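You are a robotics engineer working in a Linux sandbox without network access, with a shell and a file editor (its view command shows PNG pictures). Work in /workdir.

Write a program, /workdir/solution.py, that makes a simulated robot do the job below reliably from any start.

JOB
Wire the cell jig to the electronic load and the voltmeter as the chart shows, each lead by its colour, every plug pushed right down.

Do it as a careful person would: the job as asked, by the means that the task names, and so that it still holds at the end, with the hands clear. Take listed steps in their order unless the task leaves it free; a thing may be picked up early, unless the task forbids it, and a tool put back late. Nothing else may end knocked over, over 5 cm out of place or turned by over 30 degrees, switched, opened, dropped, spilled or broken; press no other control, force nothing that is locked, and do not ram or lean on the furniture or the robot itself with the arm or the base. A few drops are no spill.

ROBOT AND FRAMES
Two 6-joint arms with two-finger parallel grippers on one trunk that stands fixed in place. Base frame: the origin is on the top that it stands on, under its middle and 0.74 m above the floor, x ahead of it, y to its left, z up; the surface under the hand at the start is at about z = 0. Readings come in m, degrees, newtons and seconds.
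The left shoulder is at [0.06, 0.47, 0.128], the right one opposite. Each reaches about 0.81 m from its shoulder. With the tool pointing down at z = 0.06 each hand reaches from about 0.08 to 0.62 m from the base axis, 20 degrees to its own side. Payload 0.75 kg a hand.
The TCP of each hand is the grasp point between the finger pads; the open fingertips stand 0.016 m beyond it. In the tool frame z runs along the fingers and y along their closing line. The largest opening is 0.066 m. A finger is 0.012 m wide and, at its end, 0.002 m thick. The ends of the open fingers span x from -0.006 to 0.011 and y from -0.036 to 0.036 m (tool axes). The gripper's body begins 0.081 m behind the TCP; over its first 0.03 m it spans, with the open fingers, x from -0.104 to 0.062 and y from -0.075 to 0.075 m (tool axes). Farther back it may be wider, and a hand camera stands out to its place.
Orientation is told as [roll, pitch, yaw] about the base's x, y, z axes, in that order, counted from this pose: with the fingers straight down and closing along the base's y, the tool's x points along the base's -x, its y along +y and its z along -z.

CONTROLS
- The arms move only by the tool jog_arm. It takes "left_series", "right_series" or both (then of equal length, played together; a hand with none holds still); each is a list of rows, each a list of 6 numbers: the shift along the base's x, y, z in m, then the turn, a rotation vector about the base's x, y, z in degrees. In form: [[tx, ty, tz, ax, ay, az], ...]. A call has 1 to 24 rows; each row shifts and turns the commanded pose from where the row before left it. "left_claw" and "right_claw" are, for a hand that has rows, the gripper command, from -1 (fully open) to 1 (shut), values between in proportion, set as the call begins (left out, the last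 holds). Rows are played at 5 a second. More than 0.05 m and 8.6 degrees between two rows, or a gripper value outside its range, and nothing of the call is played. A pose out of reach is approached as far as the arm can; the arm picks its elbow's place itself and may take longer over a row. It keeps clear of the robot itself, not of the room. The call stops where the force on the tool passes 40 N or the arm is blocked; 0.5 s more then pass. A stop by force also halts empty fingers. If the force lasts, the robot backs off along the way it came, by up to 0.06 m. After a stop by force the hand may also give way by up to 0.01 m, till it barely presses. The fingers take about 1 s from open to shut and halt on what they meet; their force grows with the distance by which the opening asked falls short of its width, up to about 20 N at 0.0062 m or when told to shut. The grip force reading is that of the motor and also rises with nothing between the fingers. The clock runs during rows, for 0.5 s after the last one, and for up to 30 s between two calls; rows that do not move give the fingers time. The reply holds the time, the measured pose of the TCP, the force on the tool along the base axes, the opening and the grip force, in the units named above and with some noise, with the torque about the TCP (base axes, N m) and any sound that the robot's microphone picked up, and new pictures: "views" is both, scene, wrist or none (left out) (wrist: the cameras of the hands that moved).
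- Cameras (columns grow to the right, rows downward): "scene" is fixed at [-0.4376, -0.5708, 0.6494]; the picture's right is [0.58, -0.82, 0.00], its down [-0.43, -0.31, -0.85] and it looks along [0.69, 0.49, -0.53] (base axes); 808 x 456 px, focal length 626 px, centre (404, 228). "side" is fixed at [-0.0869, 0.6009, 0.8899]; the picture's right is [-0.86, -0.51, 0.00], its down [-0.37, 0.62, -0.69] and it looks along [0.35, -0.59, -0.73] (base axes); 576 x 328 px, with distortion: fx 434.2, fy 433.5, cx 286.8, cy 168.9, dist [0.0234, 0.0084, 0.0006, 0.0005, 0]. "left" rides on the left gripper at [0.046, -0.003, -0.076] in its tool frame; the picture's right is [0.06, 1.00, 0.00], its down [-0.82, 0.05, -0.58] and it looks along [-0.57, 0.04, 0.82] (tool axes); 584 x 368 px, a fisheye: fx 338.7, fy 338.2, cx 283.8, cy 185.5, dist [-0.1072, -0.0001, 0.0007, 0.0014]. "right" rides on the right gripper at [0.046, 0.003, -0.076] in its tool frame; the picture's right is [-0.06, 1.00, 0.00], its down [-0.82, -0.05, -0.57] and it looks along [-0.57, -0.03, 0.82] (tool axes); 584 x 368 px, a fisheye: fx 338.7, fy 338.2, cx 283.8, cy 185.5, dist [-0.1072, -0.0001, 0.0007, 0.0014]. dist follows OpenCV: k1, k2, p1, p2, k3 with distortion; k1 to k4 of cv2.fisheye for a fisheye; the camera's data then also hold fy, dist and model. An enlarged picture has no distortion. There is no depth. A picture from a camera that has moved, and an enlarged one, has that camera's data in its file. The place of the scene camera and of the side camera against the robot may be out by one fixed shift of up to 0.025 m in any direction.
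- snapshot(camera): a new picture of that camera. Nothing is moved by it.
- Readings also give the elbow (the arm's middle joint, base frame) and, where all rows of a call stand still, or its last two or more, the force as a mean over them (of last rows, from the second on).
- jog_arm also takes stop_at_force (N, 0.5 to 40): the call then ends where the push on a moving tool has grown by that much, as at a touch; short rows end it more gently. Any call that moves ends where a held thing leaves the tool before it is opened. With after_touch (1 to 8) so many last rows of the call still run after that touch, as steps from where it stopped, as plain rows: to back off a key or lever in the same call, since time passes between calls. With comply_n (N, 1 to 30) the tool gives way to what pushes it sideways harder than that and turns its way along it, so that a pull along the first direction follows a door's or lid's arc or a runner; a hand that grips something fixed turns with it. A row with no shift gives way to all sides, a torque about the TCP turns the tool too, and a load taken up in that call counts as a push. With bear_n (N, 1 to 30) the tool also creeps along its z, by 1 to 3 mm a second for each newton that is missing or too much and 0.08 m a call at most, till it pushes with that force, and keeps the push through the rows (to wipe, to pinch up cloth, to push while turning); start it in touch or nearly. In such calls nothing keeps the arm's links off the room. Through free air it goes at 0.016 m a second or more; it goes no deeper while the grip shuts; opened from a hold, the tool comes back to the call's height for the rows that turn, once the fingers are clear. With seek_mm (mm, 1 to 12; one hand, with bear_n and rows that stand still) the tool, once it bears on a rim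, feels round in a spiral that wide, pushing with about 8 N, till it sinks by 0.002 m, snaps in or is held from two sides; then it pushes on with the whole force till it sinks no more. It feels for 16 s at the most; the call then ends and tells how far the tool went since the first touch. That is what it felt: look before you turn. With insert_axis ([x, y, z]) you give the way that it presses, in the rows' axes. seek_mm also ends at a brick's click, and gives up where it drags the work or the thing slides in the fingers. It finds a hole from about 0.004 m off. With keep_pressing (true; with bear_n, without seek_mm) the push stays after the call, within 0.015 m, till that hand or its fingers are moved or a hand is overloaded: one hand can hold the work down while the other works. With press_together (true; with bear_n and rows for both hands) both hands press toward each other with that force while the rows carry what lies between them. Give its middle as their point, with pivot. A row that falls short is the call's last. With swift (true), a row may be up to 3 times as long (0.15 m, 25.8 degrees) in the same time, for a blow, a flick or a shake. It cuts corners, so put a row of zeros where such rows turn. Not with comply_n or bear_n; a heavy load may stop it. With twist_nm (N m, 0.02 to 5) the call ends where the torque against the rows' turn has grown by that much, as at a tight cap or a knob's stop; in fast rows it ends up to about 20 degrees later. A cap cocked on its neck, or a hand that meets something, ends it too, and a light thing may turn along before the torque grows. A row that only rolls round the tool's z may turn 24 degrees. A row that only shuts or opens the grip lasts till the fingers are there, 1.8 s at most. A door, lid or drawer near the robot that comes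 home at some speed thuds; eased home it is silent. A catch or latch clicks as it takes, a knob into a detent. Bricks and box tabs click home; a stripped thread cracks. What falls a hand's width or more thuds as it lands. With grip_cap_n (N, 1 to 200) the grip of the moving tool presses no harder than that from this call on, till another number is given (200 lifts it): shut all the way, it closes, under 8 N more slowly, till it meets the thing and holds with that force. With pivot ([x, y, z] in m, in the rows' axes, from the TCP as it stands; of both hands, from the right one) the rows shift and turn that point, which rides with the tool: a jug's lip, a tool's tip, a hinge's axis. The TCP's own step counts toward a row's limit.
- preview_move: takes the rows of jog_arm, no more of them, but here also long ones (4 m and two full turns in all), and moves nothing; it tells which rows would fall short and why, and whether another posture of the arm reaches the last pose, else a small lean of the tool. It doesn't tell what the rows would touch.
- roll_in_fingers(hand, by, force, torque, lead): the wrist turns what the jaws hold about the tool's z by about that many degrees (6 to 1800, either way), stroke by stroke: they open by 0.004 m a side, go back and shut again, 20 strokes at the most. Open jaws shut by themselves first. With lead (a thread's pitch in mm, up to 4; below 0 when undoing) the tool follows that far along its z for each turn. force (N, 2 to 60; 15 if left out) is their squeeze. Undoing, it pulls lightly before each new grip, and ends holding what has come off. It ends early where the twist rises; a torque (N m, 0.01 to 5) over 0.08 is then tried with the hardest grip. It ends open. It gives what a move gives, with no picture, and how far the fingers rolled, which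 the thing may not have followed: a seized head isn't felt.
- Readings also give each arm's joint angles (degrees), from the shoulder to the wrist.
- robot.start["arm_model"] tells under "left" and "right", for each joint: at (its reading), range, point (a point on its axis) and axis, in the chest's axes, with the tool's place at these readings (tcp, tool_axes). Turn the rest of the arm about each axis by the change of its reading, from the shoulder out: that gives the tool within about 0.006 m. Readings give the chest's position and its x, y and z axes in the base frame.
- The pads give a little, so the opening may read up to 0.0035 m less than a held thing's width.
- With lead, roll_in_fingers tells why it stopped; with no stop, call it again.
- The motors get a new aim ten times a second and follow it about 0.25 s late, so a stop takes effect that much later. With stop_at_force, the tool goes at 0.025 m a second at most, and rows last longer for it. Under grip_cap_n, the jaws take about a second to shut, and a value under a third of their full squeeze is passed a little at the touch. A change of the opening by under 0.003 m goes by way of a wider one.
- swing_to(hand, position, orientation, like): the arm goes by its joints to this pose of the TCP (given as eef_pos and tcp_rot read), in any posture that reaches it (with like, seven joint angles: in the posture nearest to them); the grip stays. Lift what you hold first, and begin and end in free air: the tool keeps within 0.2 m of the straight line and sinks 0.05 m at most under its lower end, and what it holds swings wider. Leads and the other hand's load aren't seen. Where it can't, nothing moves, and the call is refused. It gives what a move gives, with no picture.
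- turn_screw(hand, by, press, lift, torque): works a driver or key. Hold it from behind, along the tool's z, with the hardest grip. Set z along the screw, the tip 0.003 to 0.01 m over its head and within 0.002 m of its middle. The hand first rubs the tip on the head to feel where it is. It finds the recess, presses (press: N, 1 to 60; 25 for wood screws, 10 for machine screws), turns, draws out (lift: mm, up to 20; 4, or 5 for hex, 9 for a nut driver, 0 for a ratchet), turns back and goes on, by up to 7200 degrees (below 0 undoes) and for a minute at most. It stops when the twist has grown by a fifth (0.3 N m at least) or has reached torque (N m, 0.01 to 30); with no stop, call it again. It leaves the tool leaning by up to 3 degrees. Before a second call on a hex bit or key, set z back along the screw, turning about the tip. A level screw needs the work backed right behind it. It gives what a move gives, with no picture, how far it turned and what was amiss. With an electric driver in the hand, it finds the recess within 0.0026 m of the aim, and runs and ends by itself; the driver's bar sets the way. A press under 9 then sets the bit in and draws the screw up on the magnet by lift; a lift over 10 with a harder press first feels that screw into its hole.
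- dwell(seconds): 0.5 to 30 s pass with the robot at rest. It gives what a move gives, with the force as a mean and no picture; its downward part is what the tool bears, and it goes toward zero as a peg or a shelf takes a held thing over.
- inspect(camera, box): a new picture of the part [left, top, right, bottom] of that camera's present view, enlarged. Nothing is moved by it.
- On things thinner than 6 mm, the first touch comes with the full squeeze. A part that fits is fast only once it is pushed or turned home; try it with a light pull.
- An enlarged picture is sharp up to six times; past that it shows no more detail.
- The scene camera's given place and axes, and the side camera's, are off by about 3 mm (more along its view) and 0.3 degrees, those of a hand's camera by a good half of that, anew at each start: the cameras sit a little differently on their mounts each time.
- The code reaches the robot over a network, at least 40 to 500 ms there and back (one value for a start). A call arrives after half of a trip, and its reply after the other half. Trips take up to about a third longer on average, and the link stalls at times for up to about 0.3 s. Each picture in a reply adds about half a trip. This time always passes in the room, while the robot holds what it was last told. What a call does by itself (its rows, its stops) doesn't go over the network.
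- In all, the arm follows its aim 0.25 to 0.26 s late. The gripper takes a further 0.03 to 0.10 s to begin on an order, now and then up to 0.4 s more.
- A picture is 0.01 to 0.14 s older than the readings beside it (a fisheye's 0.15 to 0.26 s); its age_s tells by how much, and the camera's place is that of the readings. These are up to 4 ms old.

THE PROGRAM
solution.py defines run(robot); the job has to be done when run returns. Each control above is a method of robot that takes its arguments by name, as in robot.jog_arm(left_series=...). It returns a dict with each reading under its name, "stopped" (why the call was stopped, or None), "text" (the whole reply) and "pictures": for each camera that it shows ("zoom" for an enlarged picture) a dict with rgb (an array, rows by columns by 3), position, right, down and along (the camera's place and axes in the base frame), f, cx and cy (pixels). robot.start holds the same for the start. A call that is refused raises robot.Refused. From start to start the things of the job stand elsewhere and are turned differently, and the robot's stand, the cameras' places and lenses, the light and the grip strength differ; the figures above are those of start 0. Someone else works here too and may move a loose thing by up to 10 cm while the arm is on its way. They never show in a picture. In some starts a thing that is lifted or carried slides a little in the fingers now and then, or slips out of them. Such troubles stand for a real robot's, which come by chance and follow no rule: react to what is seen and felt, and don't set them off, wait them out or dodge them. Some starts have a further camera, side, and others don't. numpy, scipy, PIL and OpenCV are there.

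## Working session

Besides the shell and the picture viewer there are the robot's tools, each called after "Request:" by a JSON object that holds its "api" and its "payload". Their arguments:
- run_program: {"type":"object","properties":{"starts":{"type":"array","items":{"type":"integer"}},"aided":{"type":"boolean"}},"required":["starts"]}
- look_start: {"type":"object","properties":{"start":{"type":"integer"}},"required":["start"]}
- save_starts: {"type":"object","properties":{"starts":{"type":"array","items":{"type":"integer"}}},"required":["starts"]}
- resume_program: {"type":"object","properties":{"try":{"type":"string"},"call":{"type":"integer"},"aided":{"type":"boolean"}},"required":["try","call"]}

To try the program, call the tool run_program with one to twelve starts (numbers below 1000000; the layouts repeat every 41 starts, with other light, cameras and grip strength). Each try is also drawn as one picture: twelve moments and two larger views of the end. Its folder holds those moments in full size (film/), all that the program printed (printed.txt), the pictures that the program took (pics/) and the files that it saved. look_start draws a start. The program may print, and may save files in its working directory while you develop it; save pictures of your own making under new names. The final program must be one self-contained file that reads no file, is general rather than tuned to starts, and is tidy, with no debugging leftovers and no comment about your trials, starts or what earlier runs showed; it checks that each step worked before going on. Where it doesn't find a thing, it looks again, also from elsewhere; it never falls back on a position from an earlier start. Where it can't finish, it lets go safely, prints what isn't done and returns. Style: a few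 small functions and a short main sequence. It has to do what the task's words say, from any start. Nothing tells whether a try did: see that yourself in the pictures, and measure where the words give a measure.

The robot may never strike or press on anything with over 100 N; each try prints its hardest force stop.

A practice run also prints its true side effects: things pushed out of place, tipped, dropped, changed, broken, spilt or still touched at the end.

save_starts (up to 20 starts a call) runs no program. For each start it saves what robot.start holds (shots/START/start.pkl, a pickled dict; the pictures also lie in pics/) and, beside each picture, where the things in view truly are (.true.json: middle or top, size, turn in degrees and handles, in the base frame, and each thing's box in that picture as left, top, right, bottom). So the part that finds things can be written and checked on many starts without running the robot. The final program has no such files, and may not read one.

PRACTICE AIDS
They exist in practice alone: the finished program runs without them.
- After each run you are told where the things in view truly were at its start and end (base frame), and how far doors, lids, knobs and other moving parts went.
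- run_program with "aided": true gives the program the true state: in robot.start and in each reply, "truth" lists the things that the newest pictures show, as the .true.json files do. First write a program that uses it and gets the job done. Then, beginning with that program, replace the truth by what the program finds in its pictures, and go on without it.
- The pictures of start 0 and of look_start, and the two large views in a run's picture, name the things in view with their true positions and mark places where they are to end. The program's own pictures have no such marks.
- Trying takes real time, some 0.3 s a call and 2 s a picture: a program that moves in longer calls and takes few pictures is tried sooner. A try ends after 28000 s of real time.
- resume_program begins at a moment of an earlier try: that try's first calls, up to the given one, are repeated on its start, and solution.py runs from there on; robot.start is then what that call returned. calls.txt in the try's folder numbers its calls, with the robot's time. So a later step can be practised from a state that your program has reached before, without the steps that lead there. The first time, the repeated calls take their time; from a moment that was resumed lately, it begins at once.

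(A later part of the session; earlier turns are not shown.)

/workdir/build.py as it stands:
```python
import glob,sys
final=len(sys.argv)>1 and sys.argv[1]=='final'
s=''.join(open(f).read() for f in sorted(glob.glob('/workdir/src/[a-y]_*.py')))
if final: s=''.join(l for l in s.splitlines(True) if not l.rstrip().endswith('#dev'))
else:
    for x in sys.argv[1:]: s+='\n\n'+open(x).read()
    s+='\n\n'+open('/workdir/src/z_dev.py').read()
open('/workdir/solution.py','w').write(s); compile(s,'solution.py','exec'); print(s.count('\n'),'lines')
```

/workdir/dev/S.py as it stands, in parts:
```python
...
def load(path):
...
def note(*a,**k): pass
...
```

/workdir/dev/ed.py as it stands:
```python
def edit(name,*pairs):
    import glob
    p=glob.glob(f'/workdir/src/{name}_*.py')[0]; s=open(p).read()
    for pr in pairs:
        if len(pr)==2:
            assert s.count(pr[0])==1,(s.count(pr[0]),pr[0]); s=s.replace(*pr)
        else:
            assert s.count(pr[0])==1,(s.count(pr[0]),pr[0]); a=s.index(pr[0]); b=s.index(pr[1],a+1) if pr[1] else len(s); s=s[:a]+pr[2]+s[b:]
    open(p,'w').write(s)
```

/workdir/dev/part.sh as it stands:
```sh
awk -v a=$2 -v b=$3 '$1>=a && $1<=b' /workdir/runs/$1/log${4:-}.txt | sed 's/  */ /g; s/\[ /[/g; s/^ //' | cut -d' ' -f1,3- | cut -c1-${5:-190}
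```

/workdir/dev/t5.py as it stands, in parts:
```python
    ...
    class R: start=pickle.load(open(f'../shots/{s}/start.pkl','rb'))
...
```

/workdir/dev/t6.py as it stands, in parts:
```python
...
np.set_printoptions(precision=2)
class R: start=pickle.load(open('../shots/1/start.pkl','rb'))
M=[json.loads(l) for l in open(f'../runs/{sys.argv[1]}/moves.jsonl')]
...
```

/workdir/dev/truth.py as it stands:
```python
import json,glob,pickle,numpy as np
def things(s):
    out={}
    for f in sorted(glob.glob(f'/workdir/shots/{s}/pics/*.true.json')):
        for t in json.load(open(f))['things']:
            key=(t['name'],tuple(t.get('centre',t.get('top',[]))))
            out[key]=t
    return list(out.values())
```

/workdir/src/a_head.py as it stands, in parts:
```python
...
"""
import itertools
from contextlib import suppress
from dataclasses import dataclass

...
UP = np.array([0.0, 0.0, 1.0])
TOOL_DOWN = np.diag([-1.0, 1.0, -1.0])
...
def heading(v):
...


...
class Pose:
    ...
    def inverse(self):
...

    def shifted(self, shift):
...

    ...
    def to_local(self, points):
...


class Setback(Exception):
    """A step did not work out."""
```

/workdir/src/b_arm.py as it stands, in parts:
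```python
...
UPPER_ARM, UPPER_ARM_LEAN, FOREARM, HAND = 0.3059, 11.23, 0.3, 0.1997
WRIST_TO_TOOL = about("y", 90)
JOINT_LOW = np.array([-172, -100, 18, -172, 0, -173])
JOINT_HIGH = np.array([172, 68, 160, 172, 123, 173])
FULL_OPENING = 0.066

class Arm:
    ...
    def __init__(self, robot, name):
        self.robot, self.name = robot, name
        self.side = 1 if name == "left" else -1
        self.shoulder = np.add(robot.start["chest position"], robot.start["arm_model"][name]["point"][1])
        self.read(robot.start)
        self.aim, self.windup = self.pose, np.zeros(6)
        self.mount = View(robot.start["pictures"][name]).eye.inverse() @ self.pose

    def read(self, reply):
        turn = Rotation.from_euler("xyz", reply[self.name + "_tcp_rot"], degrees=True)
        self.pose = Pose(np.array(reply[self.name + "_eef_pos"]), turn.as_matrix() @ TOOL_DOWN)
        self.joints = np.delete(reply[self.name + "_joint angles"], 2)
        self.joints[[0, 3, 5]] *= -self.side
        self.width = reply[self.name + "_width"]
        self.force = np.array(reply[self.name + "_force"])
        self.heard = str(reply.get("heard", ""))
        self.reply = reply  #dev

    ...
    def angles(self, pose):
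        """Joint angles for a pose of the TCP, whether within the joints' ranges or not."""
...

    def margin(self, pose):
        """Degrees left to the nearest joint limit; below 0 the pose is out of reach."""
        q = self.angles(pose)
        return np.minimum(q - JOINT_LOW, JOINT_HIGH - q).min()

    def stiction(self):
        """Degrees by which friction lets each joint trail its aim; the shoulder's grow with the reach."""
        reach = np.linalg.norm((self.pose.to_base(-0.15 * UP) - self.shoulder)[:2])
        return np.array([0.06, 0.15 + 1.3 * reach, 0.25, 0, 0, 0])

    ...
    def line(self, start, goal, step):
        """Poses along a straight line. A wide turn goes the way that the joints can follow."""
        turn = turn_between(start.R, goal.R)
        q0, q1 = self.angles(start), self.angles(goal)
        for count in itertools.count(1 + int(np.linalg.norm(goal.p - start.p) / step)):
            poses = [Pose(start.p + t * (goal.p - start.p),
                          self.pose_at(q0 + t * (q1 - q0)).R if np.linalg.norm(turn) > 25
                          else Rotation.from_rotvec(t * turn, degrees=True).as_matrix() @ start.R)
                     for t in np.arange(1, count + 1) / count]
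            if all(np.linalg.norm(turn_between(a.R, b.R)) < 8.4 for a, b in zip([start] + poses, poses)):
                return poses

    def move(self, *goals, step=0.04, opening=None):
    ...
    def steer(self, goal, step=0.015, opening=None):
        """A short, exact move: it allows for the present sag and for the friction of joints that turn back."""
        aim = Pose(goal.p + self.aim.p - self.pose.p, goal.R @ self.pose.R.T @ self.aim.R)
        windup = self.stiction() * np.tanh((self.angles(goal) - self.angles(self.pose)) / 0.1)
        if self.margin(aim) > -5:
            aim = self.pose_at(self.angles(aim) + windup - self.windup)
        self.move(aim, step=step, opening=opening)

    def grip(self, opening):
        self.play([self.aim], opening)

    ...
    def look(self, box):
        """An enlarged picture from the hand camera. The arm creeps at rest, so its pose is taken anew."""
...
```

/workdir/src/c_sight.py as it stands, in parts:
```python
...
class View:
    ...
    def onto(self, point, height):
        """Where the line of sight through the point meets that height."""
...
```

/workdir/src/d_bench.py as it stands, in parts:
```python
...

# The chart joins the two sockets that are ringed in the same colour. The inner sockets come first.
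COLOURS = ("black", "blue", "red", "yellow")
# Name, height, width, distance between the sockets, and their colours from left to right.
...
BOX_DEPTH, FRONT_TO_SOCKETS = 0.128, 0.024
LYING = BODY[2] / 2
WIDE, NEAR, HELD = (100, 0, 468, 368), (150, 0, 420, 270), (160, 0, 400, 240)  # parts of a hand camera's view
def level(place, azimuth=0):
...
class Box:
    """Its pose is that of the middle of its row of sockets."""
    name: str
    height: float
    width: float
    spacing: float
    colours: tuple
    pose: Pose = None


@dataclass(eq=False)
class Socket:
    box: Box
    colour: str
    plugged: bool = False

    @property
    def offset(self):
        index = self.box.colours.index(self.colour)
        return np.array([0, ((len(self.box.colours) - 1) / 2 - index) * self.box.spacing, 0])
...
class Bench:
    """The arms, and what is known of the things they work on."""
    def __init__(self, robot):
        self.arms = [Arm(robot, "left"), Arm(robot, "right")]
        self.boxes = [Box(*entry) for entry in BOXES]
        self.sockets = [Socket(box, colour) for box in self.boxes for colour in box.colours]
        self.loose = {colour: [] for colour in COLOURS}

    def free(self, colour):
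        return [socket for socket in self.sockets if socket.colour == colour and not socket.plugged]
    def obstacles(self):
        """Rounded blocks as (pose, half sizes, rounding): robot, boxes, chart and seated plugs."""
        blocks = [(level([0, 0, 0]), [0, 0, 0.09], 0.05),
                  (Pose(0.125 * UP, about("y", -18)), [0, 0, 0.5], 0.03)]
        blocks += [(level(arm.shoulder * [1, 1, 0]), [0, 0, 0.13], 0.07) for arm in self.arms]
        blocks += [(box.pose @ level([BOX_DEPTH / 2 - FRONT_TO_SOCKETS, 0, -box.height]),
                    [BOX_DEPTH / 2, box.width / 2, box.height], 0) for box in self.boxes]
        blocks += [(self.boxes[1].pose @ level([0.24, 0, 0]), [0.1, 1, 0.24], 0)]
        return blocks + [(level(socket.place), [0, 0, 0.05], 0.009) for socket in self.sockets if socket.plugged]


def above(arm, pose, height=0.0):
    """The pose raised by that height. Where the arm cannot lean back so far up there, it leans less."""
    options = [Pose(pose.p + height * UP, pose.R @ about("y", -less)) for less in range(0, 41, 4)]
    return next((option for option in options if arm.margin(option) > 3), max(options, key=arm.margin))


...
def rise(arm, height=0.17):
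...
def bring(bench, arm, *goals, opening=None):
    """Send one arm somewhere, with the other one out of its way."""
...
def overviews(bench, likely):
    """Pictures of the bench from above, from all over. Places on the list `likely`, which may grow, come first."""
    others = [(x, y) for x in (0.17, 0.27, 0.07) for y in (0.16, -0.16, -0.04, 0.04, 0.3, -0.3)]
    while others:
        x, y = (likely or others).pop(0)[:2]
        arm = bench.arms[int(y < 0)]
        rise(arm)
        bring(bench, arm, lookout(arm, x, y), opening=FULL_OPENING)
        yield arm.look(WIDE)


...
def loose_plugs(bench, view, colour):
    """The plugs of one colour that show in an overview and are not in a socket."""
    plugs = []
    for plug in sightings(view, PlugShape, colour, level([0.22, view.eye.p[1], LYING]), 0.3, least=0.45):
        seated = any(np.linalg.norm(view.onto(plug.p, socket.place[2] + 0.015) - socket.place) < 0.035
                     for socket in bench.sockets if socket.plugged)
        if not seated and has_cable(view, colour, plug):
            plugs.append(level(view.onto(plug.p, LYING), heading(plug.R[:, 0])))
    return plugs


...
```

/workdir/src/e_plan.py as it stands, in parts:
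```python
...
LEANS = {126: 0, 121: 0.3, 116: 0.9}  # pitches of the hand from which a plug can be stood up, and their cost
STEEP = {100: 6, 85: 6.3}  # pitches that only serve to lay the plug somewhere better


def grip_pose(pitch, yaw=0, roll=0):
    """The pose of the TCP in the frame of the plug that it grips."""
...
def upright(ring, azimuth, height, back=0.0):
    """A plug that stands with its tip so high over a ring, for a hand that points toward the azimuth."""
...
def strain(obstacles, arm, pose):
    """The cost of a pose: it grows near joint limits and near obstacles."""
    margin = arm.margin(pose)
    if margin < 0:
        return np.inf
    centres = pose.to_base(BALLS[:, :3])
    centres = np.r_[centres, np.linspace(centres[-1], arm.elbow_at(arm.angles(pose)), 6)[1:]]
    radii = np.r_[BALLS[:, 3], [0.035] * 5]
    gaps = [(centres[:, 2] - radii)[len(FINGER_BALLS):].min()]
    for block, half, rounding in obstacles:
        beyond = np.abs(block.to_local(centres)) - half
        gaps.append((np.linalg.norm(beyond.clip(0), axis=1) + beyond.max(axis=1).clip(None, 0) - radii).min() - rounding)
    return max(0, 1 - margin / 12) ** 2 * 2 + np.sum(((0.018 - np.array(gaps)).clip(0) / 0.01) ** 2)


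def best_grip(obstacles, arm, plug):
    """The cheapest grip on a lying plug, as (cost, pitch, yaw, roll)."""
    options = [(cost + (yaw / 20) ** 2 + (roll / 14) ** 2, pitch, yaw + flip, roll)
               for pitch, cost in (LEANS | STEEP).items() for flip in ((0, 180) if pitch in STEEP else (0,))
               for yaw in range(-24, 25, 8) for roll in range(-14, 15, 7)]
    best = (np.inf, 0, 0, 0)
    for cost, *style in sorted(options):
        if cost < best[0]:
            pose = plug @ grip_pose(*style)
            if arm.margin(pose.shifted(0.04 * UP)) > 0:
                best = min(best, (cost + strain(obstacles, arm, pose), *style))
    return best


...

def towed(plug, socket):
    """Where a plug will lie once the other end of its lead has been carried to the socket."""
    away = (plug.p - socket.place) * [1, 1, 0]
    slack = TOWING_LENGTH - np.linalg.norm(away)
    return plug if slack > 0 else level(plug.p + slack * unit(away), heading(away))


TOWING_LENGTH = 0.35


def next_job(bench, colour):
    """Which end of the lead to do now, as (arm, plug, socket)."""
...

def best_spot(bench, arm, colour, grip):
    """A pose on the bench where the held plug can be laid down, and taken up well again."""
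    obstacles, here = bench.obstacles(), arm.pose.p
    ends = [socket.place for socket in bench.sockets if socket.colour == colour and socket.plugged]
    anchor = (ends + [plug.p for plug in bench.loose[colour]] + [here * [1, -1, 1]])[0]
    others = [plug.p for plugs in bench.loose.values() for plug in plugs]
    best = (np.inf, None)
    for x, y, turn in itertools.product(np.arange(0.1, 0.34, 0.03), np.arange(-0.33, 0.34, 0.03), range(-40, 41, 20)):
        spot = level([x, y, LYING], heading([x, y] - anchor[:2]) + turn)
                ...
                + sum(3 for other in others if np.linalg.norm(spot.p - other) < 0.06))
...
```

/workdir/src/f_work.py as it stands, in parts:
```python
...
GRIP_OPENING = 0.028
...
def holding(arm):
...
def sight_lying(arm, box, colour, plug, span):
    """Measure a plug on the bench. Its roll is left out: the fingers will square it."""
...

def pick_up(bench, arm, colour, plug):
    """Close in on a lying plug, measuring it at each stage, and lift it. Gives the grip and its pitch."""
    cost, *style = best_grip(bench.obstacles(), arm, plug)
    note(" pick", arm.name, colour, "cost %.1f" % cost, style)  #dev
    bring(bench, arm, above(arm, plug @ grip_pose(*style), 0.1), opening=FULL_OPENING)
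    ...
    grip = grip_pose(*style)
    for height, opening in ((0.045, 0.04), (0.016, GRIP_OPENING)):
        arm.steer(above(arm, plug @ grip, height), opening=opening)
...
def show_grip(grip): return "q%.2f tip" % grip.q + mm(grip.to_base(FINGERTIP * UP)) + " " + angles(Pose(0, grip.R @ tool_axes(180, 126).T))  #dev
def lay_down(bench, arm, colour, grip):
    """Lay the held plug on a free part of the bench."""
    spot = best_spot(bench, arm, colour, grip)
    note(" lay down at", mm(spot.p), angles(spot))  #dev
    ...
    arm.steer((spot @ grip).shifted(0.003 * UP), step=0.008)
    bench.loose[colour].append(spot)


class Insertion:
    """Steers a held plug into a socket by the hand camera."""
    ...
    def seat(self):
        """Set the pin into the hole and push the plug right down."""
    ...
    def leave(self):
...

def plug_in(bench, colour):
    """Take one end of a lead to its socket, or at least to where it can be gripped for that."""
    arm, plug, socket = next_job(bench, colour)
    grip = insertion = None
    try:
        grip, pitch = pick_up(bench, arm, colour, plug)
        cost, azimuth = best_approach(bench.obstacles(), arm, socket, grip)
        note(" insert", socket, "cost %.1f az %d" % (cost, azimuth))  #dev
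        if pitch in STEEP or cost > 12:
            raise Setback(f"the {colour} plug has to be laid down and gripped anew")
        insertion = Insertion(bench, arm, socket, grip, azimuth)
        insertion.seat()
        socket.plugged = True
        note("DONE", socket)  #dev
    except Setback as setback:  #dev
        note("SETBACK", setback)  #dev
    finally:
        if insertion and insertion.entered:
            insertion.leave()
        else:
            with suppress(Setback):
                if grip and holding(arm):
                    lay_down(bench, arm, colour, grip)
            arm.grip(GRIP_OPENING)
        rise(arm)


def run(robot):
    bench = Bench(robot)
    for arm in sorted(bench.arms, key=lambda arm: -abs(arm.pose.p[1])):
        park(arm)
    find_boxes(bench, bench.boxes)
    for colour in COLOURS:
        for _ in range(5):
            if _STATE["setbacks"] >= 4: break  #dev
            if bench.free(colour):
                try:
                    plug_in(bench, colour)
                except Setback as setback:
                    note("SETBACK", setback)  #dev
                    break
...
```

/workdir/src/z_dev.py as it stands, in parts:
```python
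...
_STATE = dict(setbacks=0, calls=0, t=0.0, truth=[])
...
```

```bash
cd /workdir/dev && f() { sh part.sh $1 $2 $3 "" 130 | grep -E "plugs|option|pick|replan|insert|lay down|SETB|DONE|held q.*\]$|box" | grep -v " ins q"; }; f 015_start14 1 75; echo; f 015_start2 275 289; echo; f 015_start0 130 160;  f 015_start0 250 273; cat t5.py
```

```text
4 box load [299.8 270.3 46.0] 2 1
4 box jig [312.6 70.9 34.0] 4 3
7 box voltmeter [282.0 -138.9 40.0] -10 1
9 box voltmeter [286.2 -138.9 40.0] -11 1
12 box jig [302.7 65.2 34.0] 3 3
14 box load [305.9 270.8 46.0] 1 1
23 plugs black [224.3 402.4 7.0] 96 [239.3 -30.1 7.0] -88
23 option the black socket of the load left 0.2 0.6
23 option the black socket of the jig left 0.5 2.5
23 pick left black cost 0.0 [126, 0, 0]
26 replan cost 0.4 [126, -8, 0]
35 held q0.55 tip[-0.9 -2.2 -2.3] ypr[-1 0.1 0.0]
35 insert the black socket of the load cost 0.1 az 0
56 DONE the black socket of the load
71 plugs black [237.9 -30.0 7.0] -82
71 option the black socket of the jig left 0.3 0.3
71 pick left black cost 0.1 [126, 0, 0]
74 replan cost 0.6 [126, 8, 7]

276 DONE the red socket of the load
285 plugs yellow [150.5 131.0 7.0] 80 [102.3 -307.8 7.0] -100
285 option the yellow socket of the jig right 0.7 0.9
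285 option the yellow socket of the voltmeter right 0.3 5.1
285 pick right yellow cost 0.2 [126, -8, 0]
288 replan cost 0.2 [126, 8, 0]
289 SETBACK the right arm did not get where it was sent

142 plugs blue [193.3 -397.7 7.0] -102 [207.6 46.6 7.0] 58
142 option the blue socket of the jig right 0.3 0.4
142 option the blue socket of the voltmeter right 0.3 1.6
142 pick right blue cost 0.0 [126, 0, 0]
146 replan cost 0.0 [126, 0, 0]
159 SETBACK the fingers did not get round the blue plug
252 DONE the red socket of the jig
261 plugs yellow [118.5 -231.0 7.0] -98 [183.8 214.6 7.0] 79
261 option the yellow socket of the jig left 0.3 0.7
261 option the yellow socket of the voltmeter right 0.4 10.2
261 pick left yellow cost 0.0 [126, 0, 0]
263 replan cost 0.0 [126, 0, 0]
272 held q0.53 tip[-0.8 -1.7 -1.2] ypr[0 0.0 0.0]
272 insert the yellow socket of the jig cost 0.4 az 10
# offline plan check over all layouts, from the truth
from S import *
import pickle,time,sys
from truth import things
def setup(s):
    class R: start=pickle.load(open(f'../shots/{s}/start.pkl','rb'))
    b=Bench(R); T=things(s); N={t['name']:t for t in T}
    names=('electronic load','cell test jig','bench voltmeter'); dy=(0.21,0,-0.21)
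    ref=[np.array(N[n]['centre'])-[0,d,0] for n,d in zip(names,dy) if n in N]
    if not ref: return None
    ref=ref[0]
    for box,n,d in zip(b.boxes,names,dy):
        c,yaw=(np.array(N[n]['centre']),N[n]['yaw']+90) if n in N else (ref+[0,d,0],0)
        box.pose=level([c[0],c[1],box.height],yaw)@level([-0.04,0,0])
    for c in COLOURS:
        if c+' test lead' not in N: continue
        E=np.array(N[c+' test lead']['corners'])
        for t in T:
            if t['name']==c+' banana plug':
                p=np.array(t['centre']); e=E[np.linalg.norm(E-p,axis=1).argmin()]; b.loose[c].append(level(np.r_[p[:2],LYING],heading(p-e))@level([-0.0035,0,0]))
    return b
if __name__=='__main__':
  import S
  S.find_plugs=lambda b,c: sorted(b.loose[c],key=lambda p:-p.p[1])
  for s in range(40):
    b=setup(s); out=[]; t0=time.time()
    if b is None: continue
    for c in COLOURS:
        while b.free(c) and b.loose[c]:
            arm,plug,sock=next_job(b,c); O=b.obstacles(); g=best_grip(O,arm,plug); a=best_approach(O,arm,sock,grip_pose(max(g[1],116)))
            path=arm.line(above(arm,plug@grip_pose(*g[1:]),0.09),upright(level(sock.place),a[1],.045,.06)@grip_pose(max(g[1],116)),0.04)
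            m=min(arm.margin(p) for p in path)
            if g[0]>2.5 or a[0]>2.5 or m<0 or (arm.side*plug.R[1,0]<0): out.append(f"{c[:3]}>{sock.box.name[0]} {arm.name[0]}{'x' if arm.side*plug.R[1,0]<0 else ''} g{g[0]:.1f}{g[1:]} a{a[0]:.1f}/{a[1]}"+(f' m{m:.0f}' if m<0 else ''))
            sock.plugged=True; b.loose[c]=[towed(p,sock) for p in b.loose[c] if p is not plug]
    print(s,'%.0fs'%(time.time()-t0),' | '.join(out).replace(', ',','))
```

```bash
cd /workdir/dev && python - <<'E'
import pickle
s=pickle.load(open('../shots/1/start.pkl','rb'))
for a in ('left','right'): print(s['arm_model'][a]['range'], s[a+'_joint angles'])
from ed import edit
edit('b',
("JOINT_LOW = np.array([-172, -100, 18, -172, 0, -173])\nJOINT_HIGH = np.array([172, 68, 160, 172, 123, 173])\n",
"JOINT_LIMITS = np.array([[-172, -100, 32, -172, 0, -173], [172, 68, 160, 172, 123, 173]])\nJOINT_COMFORT = np.array([[12, 12, 22, 30, 40, 45], [12, 12, 12, 30, 10, 45]])  # degrees best kept from the limits\n"),
("    def margin(self, pose):","    def stiction",'''    def margins(self, pose):
        """Degrees left to the joints' limits; with any below 0 the pose is out of reach."""
        return (self.angles(pose) - JOINT_LIMITS) * [[1], [-1]]

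'''),
("if np.linalg.norm(turn) > 25\n","if np.linalg.norm(turn) > 25 or abs(q1 - q0).max() > 150\n"),
("if self.margin(aim) > -5:","if self.margins(aim).min() > -5:"),
("    def grip(self, opening):",'''    def unwind(self):
        """Where the wrist has flipped over, swing it back to the posture that the plans assume."""
        q = self.angles(self.pose)
        if abs(q - self.joints).max() > 90:
            q[[0, 3, 5]] *= -self.side
            orientation = Rotation.from_matrix(self.pose.R @ TOOL_DOWN).as_euler("xyz", degrees=True)
            with suppress(self.robot.Refused):
                self.read(self.robot.swing_to(hand=self.name, position=self.pose.p.tolist(),
                                              orientation=orientation.tolist(), like=np.insert(q, 2, 0).tolist()))
                self.aim = self.pose
            note("  retry: unwind", q, self.joints)  #dev

    def grip(self, opening):'''))
edit('d',
('''COLOURS = ("black", "blue", "red", "yellow")''','''COLOURS = ("black", "blue", "red", "yellow")'''),
(" The inner sockets come first.",""),
("if arm.margin(option) > 3), max(options, key=arm.margin))","if arm.margins(option).min() > 3),\n                max(options, key=lambda option: arm.margins(option).min()))"),
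("        self.loose = {colour: [] for colour in COLOURS}\n","        self.loose = {colour: [] for colour in COLOURS}\n        self.doubts = Counter()  # how often each choice has failed since the last success\n"),
("        yield arm.look(WIDE)\n","        arm.unwind()\n        yield arm.look(WIDE)\n"),
("            plugs.append(level(view.onto(plug.p, LYING), heading(plug.R[:, 0])))\n",
"""            support = max(box.height * box.covers(view.onto(plug.p, box.height + LYING)) for box in bench.boxes)
            plugs.append(level(view.onto(plug.p, support + LYING), heading(plug.R[:, 0])))
"""),
("    pose: Pose = None\n",'''    pose: Pose = None

    @property
    def block(self):
        """The pose of the middle of its foot, and its extent from there."""
        foot = self.pose @ level([BOX_DEPTH / 2 - FRONT_TO_SOCKETS, 0, -self.height])
        return foot, [BOX_DEPTH / 2, self.width / 2, self.height]

    def covers(self, place):
        foot, extent = self.block
        return np.all(np.abs(foot.to_local(place))[:2] < extent[:2])
'''),
("""        blocks += [(box.pose @ level([BOX_DEPTH / 2 - FRONT_TO_SOCKETS, 0, -box.height]),
                    [BOX_DEPTH / 2, box.width / 2, box.height], 0) for box in self.boxes]
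""","        blocks += [(*box.block, 0) for box in self.boxes]\n"))
edit('a',("import itertools\n","import itertools\nfrom collections import Counter\n"))
edit('e',
("    margin = arm.margin(pose)\n    if margin < 0:","    margins = arm.margins(pose)\n    if margins.min() < 0:"),
("return max(0, 1 - margin / 12) ** 2 * 2 + np.sum","return 3 * np.sum((1 - margins / JOINT_COMFORT).clip(0) ** 2) + np.sum"),
("def best_grip(","def towed(",'''def best_grip(bench, arm, plug):
    """The cheapest grip on a lying plug, as (cost, (pitch, yaw, roll))."""
    options = [(cost + (yaw / 20) ** 2 + (roll / 14) ** 2, (pitch, yaw + flip, roll))
               for pitch, cost in (LEANS | STEEP).items() for flip in ((0, 180) if pitch in STEEP else (0,))
               for yaw in range(-24, 25, 8) for roll in range(-14, 15, 7)]
    obstacles, best = bench.obstacles(), (np.inf, None)
    for cost, style in sorted(options):
        if cost < best[0]:
            pose = plug @ grip_pose(*style)
            over = pose.shifted(0.045 * UP)
            if arm.margins(over).min() > 0 and abs(arm.angles(over) - arm.angles(pose)).max() < 60:
                cost += strain(obstacles, arm, pose) + bench.doubts[arm, style] + 1.5 * bench.doubts[arm, style[0] in STEEP]
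                best = min(best, (cost, style), key=lambda option: option[0])
    return best


def best_approach(bench, arm, socket, grip):
    """The cheapest way for the hand to point at a socket, as (cost, azimuth)."""
    def cost(azimuth):
        poses = [upright(level(socket.place), azimuth, *stage) @ grip for stage in ((-0.017, 0), (0.04, 0.08))]
        room = min(np.linalg.norm((pose.p - HAND * pose.R[:, 2] - arm.shoulder)[:2]) for pose in poses)
        return (sum(strain(obstacles, arm, pose) for pose in poses) + (max(0, 0.19 - room) / 0.04) ** 2
                + (azimuth / 70) ** 2 + bench.doubts[arm, socket, round(azimuth / 30)])
    obstacles = bench.obstacles()
    return min((cost(azimuth), azimuth) for azimuth in range(-110, 111, 5))


def best_arm(bench, plug, socket):
    """The arm that takes the plug to the socket most easily, as (cost, arm)."""
    options = []
    for arm in bench.arms:
        cost, style = best_grip(bench, arm, plug)
        if style and style[0] in LEANS:
            cost += min(best_approach(bench, arm, socket, grip_pose(style[0]))[0], DETOUR)
        options.append((cost, arm))
    return min(options, key=lambda option: option[0])


'''),
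("TOWING_LENGTH = 0.35\n\n\n",""),
("STEEP = {100: 6, 85: 6.3}  # pitches that only serve to lay the plug somewhere better\n","DETOUR = 4  # the cost of laying a plug down to grip it anew\nSTEEP = {100: DETOUR + 0.5, 85: DETOUR + 0.8}  # pitches that only serve for that\nTOWING_LENGTH = 0.35\n"),
("def best_spot(",None,'''def best_spot(bench, arm, socket, grip):
    """A pose on the bench where the held plug can be laid down, and taken up well for its socket."""
    obstacles, here, colour = bench.obstacles(), arm.pose.p, socket.colour
    ends = [other.place for other in bench.sockets if other.colour == colour and other.plugged]
    anchor = (ends + [plug.p for plug in bench.loose[colour]] + [here * [1, -1, 1]])[0]
    others = [plug.p for plugs in bench.loose.values() for plug in plugs]
    onward = {each: min(best_approach(bench, each, socket, grip_pose(126))[0], 20) for each in bench.arms}
    best = (np.inf, level([*here[:2], LYING], heading((arm.pose @ grip.inverse()).R[:, 1]) - 90))
    for x, y, turn in itertools.product(np.arange(0.1, 0.34, 0.03), np.arange(-0.33, 0.34, 0.03), range(-60, 61, 20)):
        spot = level([x, y, LYING], heading([x, y] - anchor[:2]) + turn)
        cost = ((turn / 40) ** 2 + 4 * np.linalg.norm(spot.p - here) + ((np.linalg.norm(spot.p - anchor) - 0.29) / 0.06) ** 4
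                + sum(3 for other in others if np.linalg.norm(spot.p - other) < 0.06))
        if cost < best[0]:
            cost += strain(obstacles, arm, spot @ grip)
            cost += min(strain(obstacles, each, spot @ grip_pose(126)) + onward[each] for each in bench.arms)
            best = min(best, (cost, spot), key=lambda option: option[0])
    note("  spot cost %.1f" % best[0])  #dev
    return best[1]


'''))
edit('f',
("    cost, *style = best_grip(bench.obstacles(), arm, plug)\n","    for height, opening in ((0.045",'''    style = choose_grip(bench, arm, plug)
    bring(bench, arm, above(arm, plug @ grip_pose(*style), 0.1), opening=FULL_OPENING)
    resting, plug = plug.p[2], sight_lying(arm, WIDE, colour, plug, 0.06)
    style = choose_grip(bench, arm, plug.shifted(np.clip(resting - plug.p[2], -0.012, 0.012) * UP))
    bench.doubts.update([(arm, style), (arm, style[0] in STEEP)])
    grip = grip_pose(*style)
    if abs(arm.angles(plug @ grip) - arm.joints).max() > 60:
        arm.move(above(arm, plug @ grip, 0.08))
        plug = sight_lying(arm, WIDE, colour, plug, 0.03)
'''),
("def pick_up(bench",'''def choose_grip(bench, arm, plug):
    cost, style = best_grip(bench, arm, plug)
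    note(" pick", arm.name, "cost %.1f" % cost, style)  #dev
    if cost > 30:
        raise Setback("there is no room to grip the plug")
    return style


def pick_up(bench'''),
("def lay_down(bench, arm, colour, grip):","def lay_down(bench, arm, socket, grip):"),
("best_spot(bench, arm, colour, grip)","best_spot(bench, arm, socket, grip)"),
("bench.loose[colour].append(spot)","bench.loose[socket.colour].append(spot)"),
("def plug_in(",None,'''def plug_in(bench, colour):
    """Take one end of a lead to its socket, or at least to where it can be gripped for that."""
    arm, plug, socket = next_job(bench, colour)
    grip = insertion = None
    try:
        grip, pitch = pick_up(bench, arm, colour, plug)
        cost, azimuth = best_approach(bench, arm, socket, grip)
        easiest = min(best_approach(bench, each, socket, grip_pose(126))[0] for each in bench.arms)
        note(" insert", socket, "cost %.1f az %d easiest %.1f" % (cost, azimuth, easiest))  #dev
        if pitch in STEEP or not cost < easiest + DETOUR:
            bench.doubts[arm, pitch in STEEP] -= 1
            raise Setback(f"the {colour} plug has to be laid down and gripped anew")
        bench.doubts[arm, socket, round(azimuth / 30)] += 1
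        insertion = Insertion(bench, arm, socket, grip, azimuth)
        insertion.seat()
        socket.plugged = True
        bench.doubts.clear()
        note("DONE", socket)  #dev
    finally:
        if insertion and insertion.entered:
            insertion.leave()
        else:
            with suppress(Setback):
                if grip and holding(arm):
                    lay_down(bench, arm, socket, grip)
            arm.grip(GRIP_OPENING)
        rise(arm)


def working_order(bench):
    """The arm that reaches farthest across the jig goes before the neighbouring plug is in its way."""
    return ["black", "blue"] + (["yellow", "red"] if bench.boxes[1].pose.p[1] < 0 else ["red", "yellow"])


def attempt(step, *arguments):
    """Run a step and tell whether it worked."""
    try:
        step(*arguments)
        return True
    except Setback as setback:
        note("SETBACK", setback); return False  #dev
        print(f"Setback: {setback}.")
        return False


def run(robot):
    bench = Bench(robot)
    for arm in sorted(bench.arms, key=lambda arm: -abs(arm.pose.p[1])):
        attempt(park, arm)
    if any(attempt(find_boxes, bench, bench.boxes) for _ in range(3)):
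        for colour in working_order(bench) * 3:
            for _ in range(6):
                if _STATE["setbacks"] >= 8: break  #dev
                if bench.free(colour):
                    attempt(plug_in, bench, colour)
    for arm in bench.arms:
        attempt(park, arm)
    for socket in bench.sockets:
        if not socket.plugged:
            print(f"Not done: {socket} has no plug.")
'''))
s=open('t5.py').read()
s=s[:s.index("    for c in COLOURS:\n        while")]+'''    for c in working_order(b):
        k=0
        while b.free(c) and b.loose[c] and k<5:
            k+=1
            arm,plug,sock=next_job(b,c); g=best_grip(b,arm,plug)
            if g[1] is None: out.append(c+' NOGRIP'); break
            a=best_approach(b,arm,sock,grip_pose(max(g[1][0],116))); easiest=min(best_approach(b,e,sock,grip_pose(126))[0] for e in b.arms)
            s0=f"{c[:3]}>{sock.box.name[0]} {arm.name[0]}{'x' if arm.side*plug.R[1,0]<0 else ''} g{g[0]:.1f}{g[1]}"
            b.loose[c]=[p for p in b.loose[c] if p is not plug]
            if g[1][0] in STEEP or not a[0]<easiest+DETOUR:
                arm.pose=plug@grip_pose(*g[1]); sp=best_spot(b,arm,sock,grip_pose(g[1][0])); b.loose[c].append(sp); out.append(s0+' LAY %.2f,%.2f,%.0f'%(*sp.p[:2],heading(sp.R[:,0]))); continue
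            if g[0]>2 or a[0]>2 or (arm.side*plug.R[1,0]<0): out.append(s0+f" a{a[0]:.1f}/{a[1]}")
            sock.plugged=True; b.loose[c]=[towed(p,sock) for p in b.loose[c]]
    if out: print(s,' | '.join(out).replace(', ',','))
'''
open('t5.py','w').write(s)
E
time python t5.py
```

```text
[[-175.0, 175.0], [-104.0, 70.0], [0.0, 0.0], [2.0, 178.0], [-175.0, 175.0], [-105.0, 126.0], [-175.0, 175.0]] [53.7, 25.6, 0.0, 54.9, 0.1, 100.4, 53.3]
[[-175.0, 175.0], [-104.0, 70.0], [0.0, 0.0], [2.0, 178.0], [-175.0, 175.0], [-105.0, 126.0], [-175.0, 175.0]] [49.7, 3.3, 0.0, 75.9, 0.1, 101.6, 49.4]
4 yel>j rx g0.1(126,0,0) a0.3/-15
5 bla>j lx g0.0(126,0,0) a0.2/0
6 red>j lx g0.2(126,-8,0) a0.2/0
9 bla>l l g6.5(126,-24,-7) a0.2/0
11 blu>j rx g0.2(126,8,0) a0.3/-15
14 bla>j r g2.2(126,16,7) a0.2/-5
15 bla>l l g2.1(126,-16,-14) a0.3/0
22 bla>j r g2.1(126,16,7) a0.2/0
23 bla>l rx g1.3(126,-8,0) a0.2/0 | blu>j rx g0.1(126,0,0) a0.3/-15 | yel>j rx g0.5(126,8,7) a0.3/-15
27 bla>l l g2.0(126,-16,-7) a0.2/0
31 bla>l l g2.7(126,-16,-14) a0.2/0
32 red>j lx g0.1(126,0,0) a0.2/0
38 blu>j rx g0.1(126,0,0) a0.3/-15
39 bla>j r g3.1(126,16,14) a0.2/0
real	1m16.135s
user	1m16.079s
sys	0m0.124s
```

```bash
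cd /workdir && python build.py
```

```text
1079 lines
```

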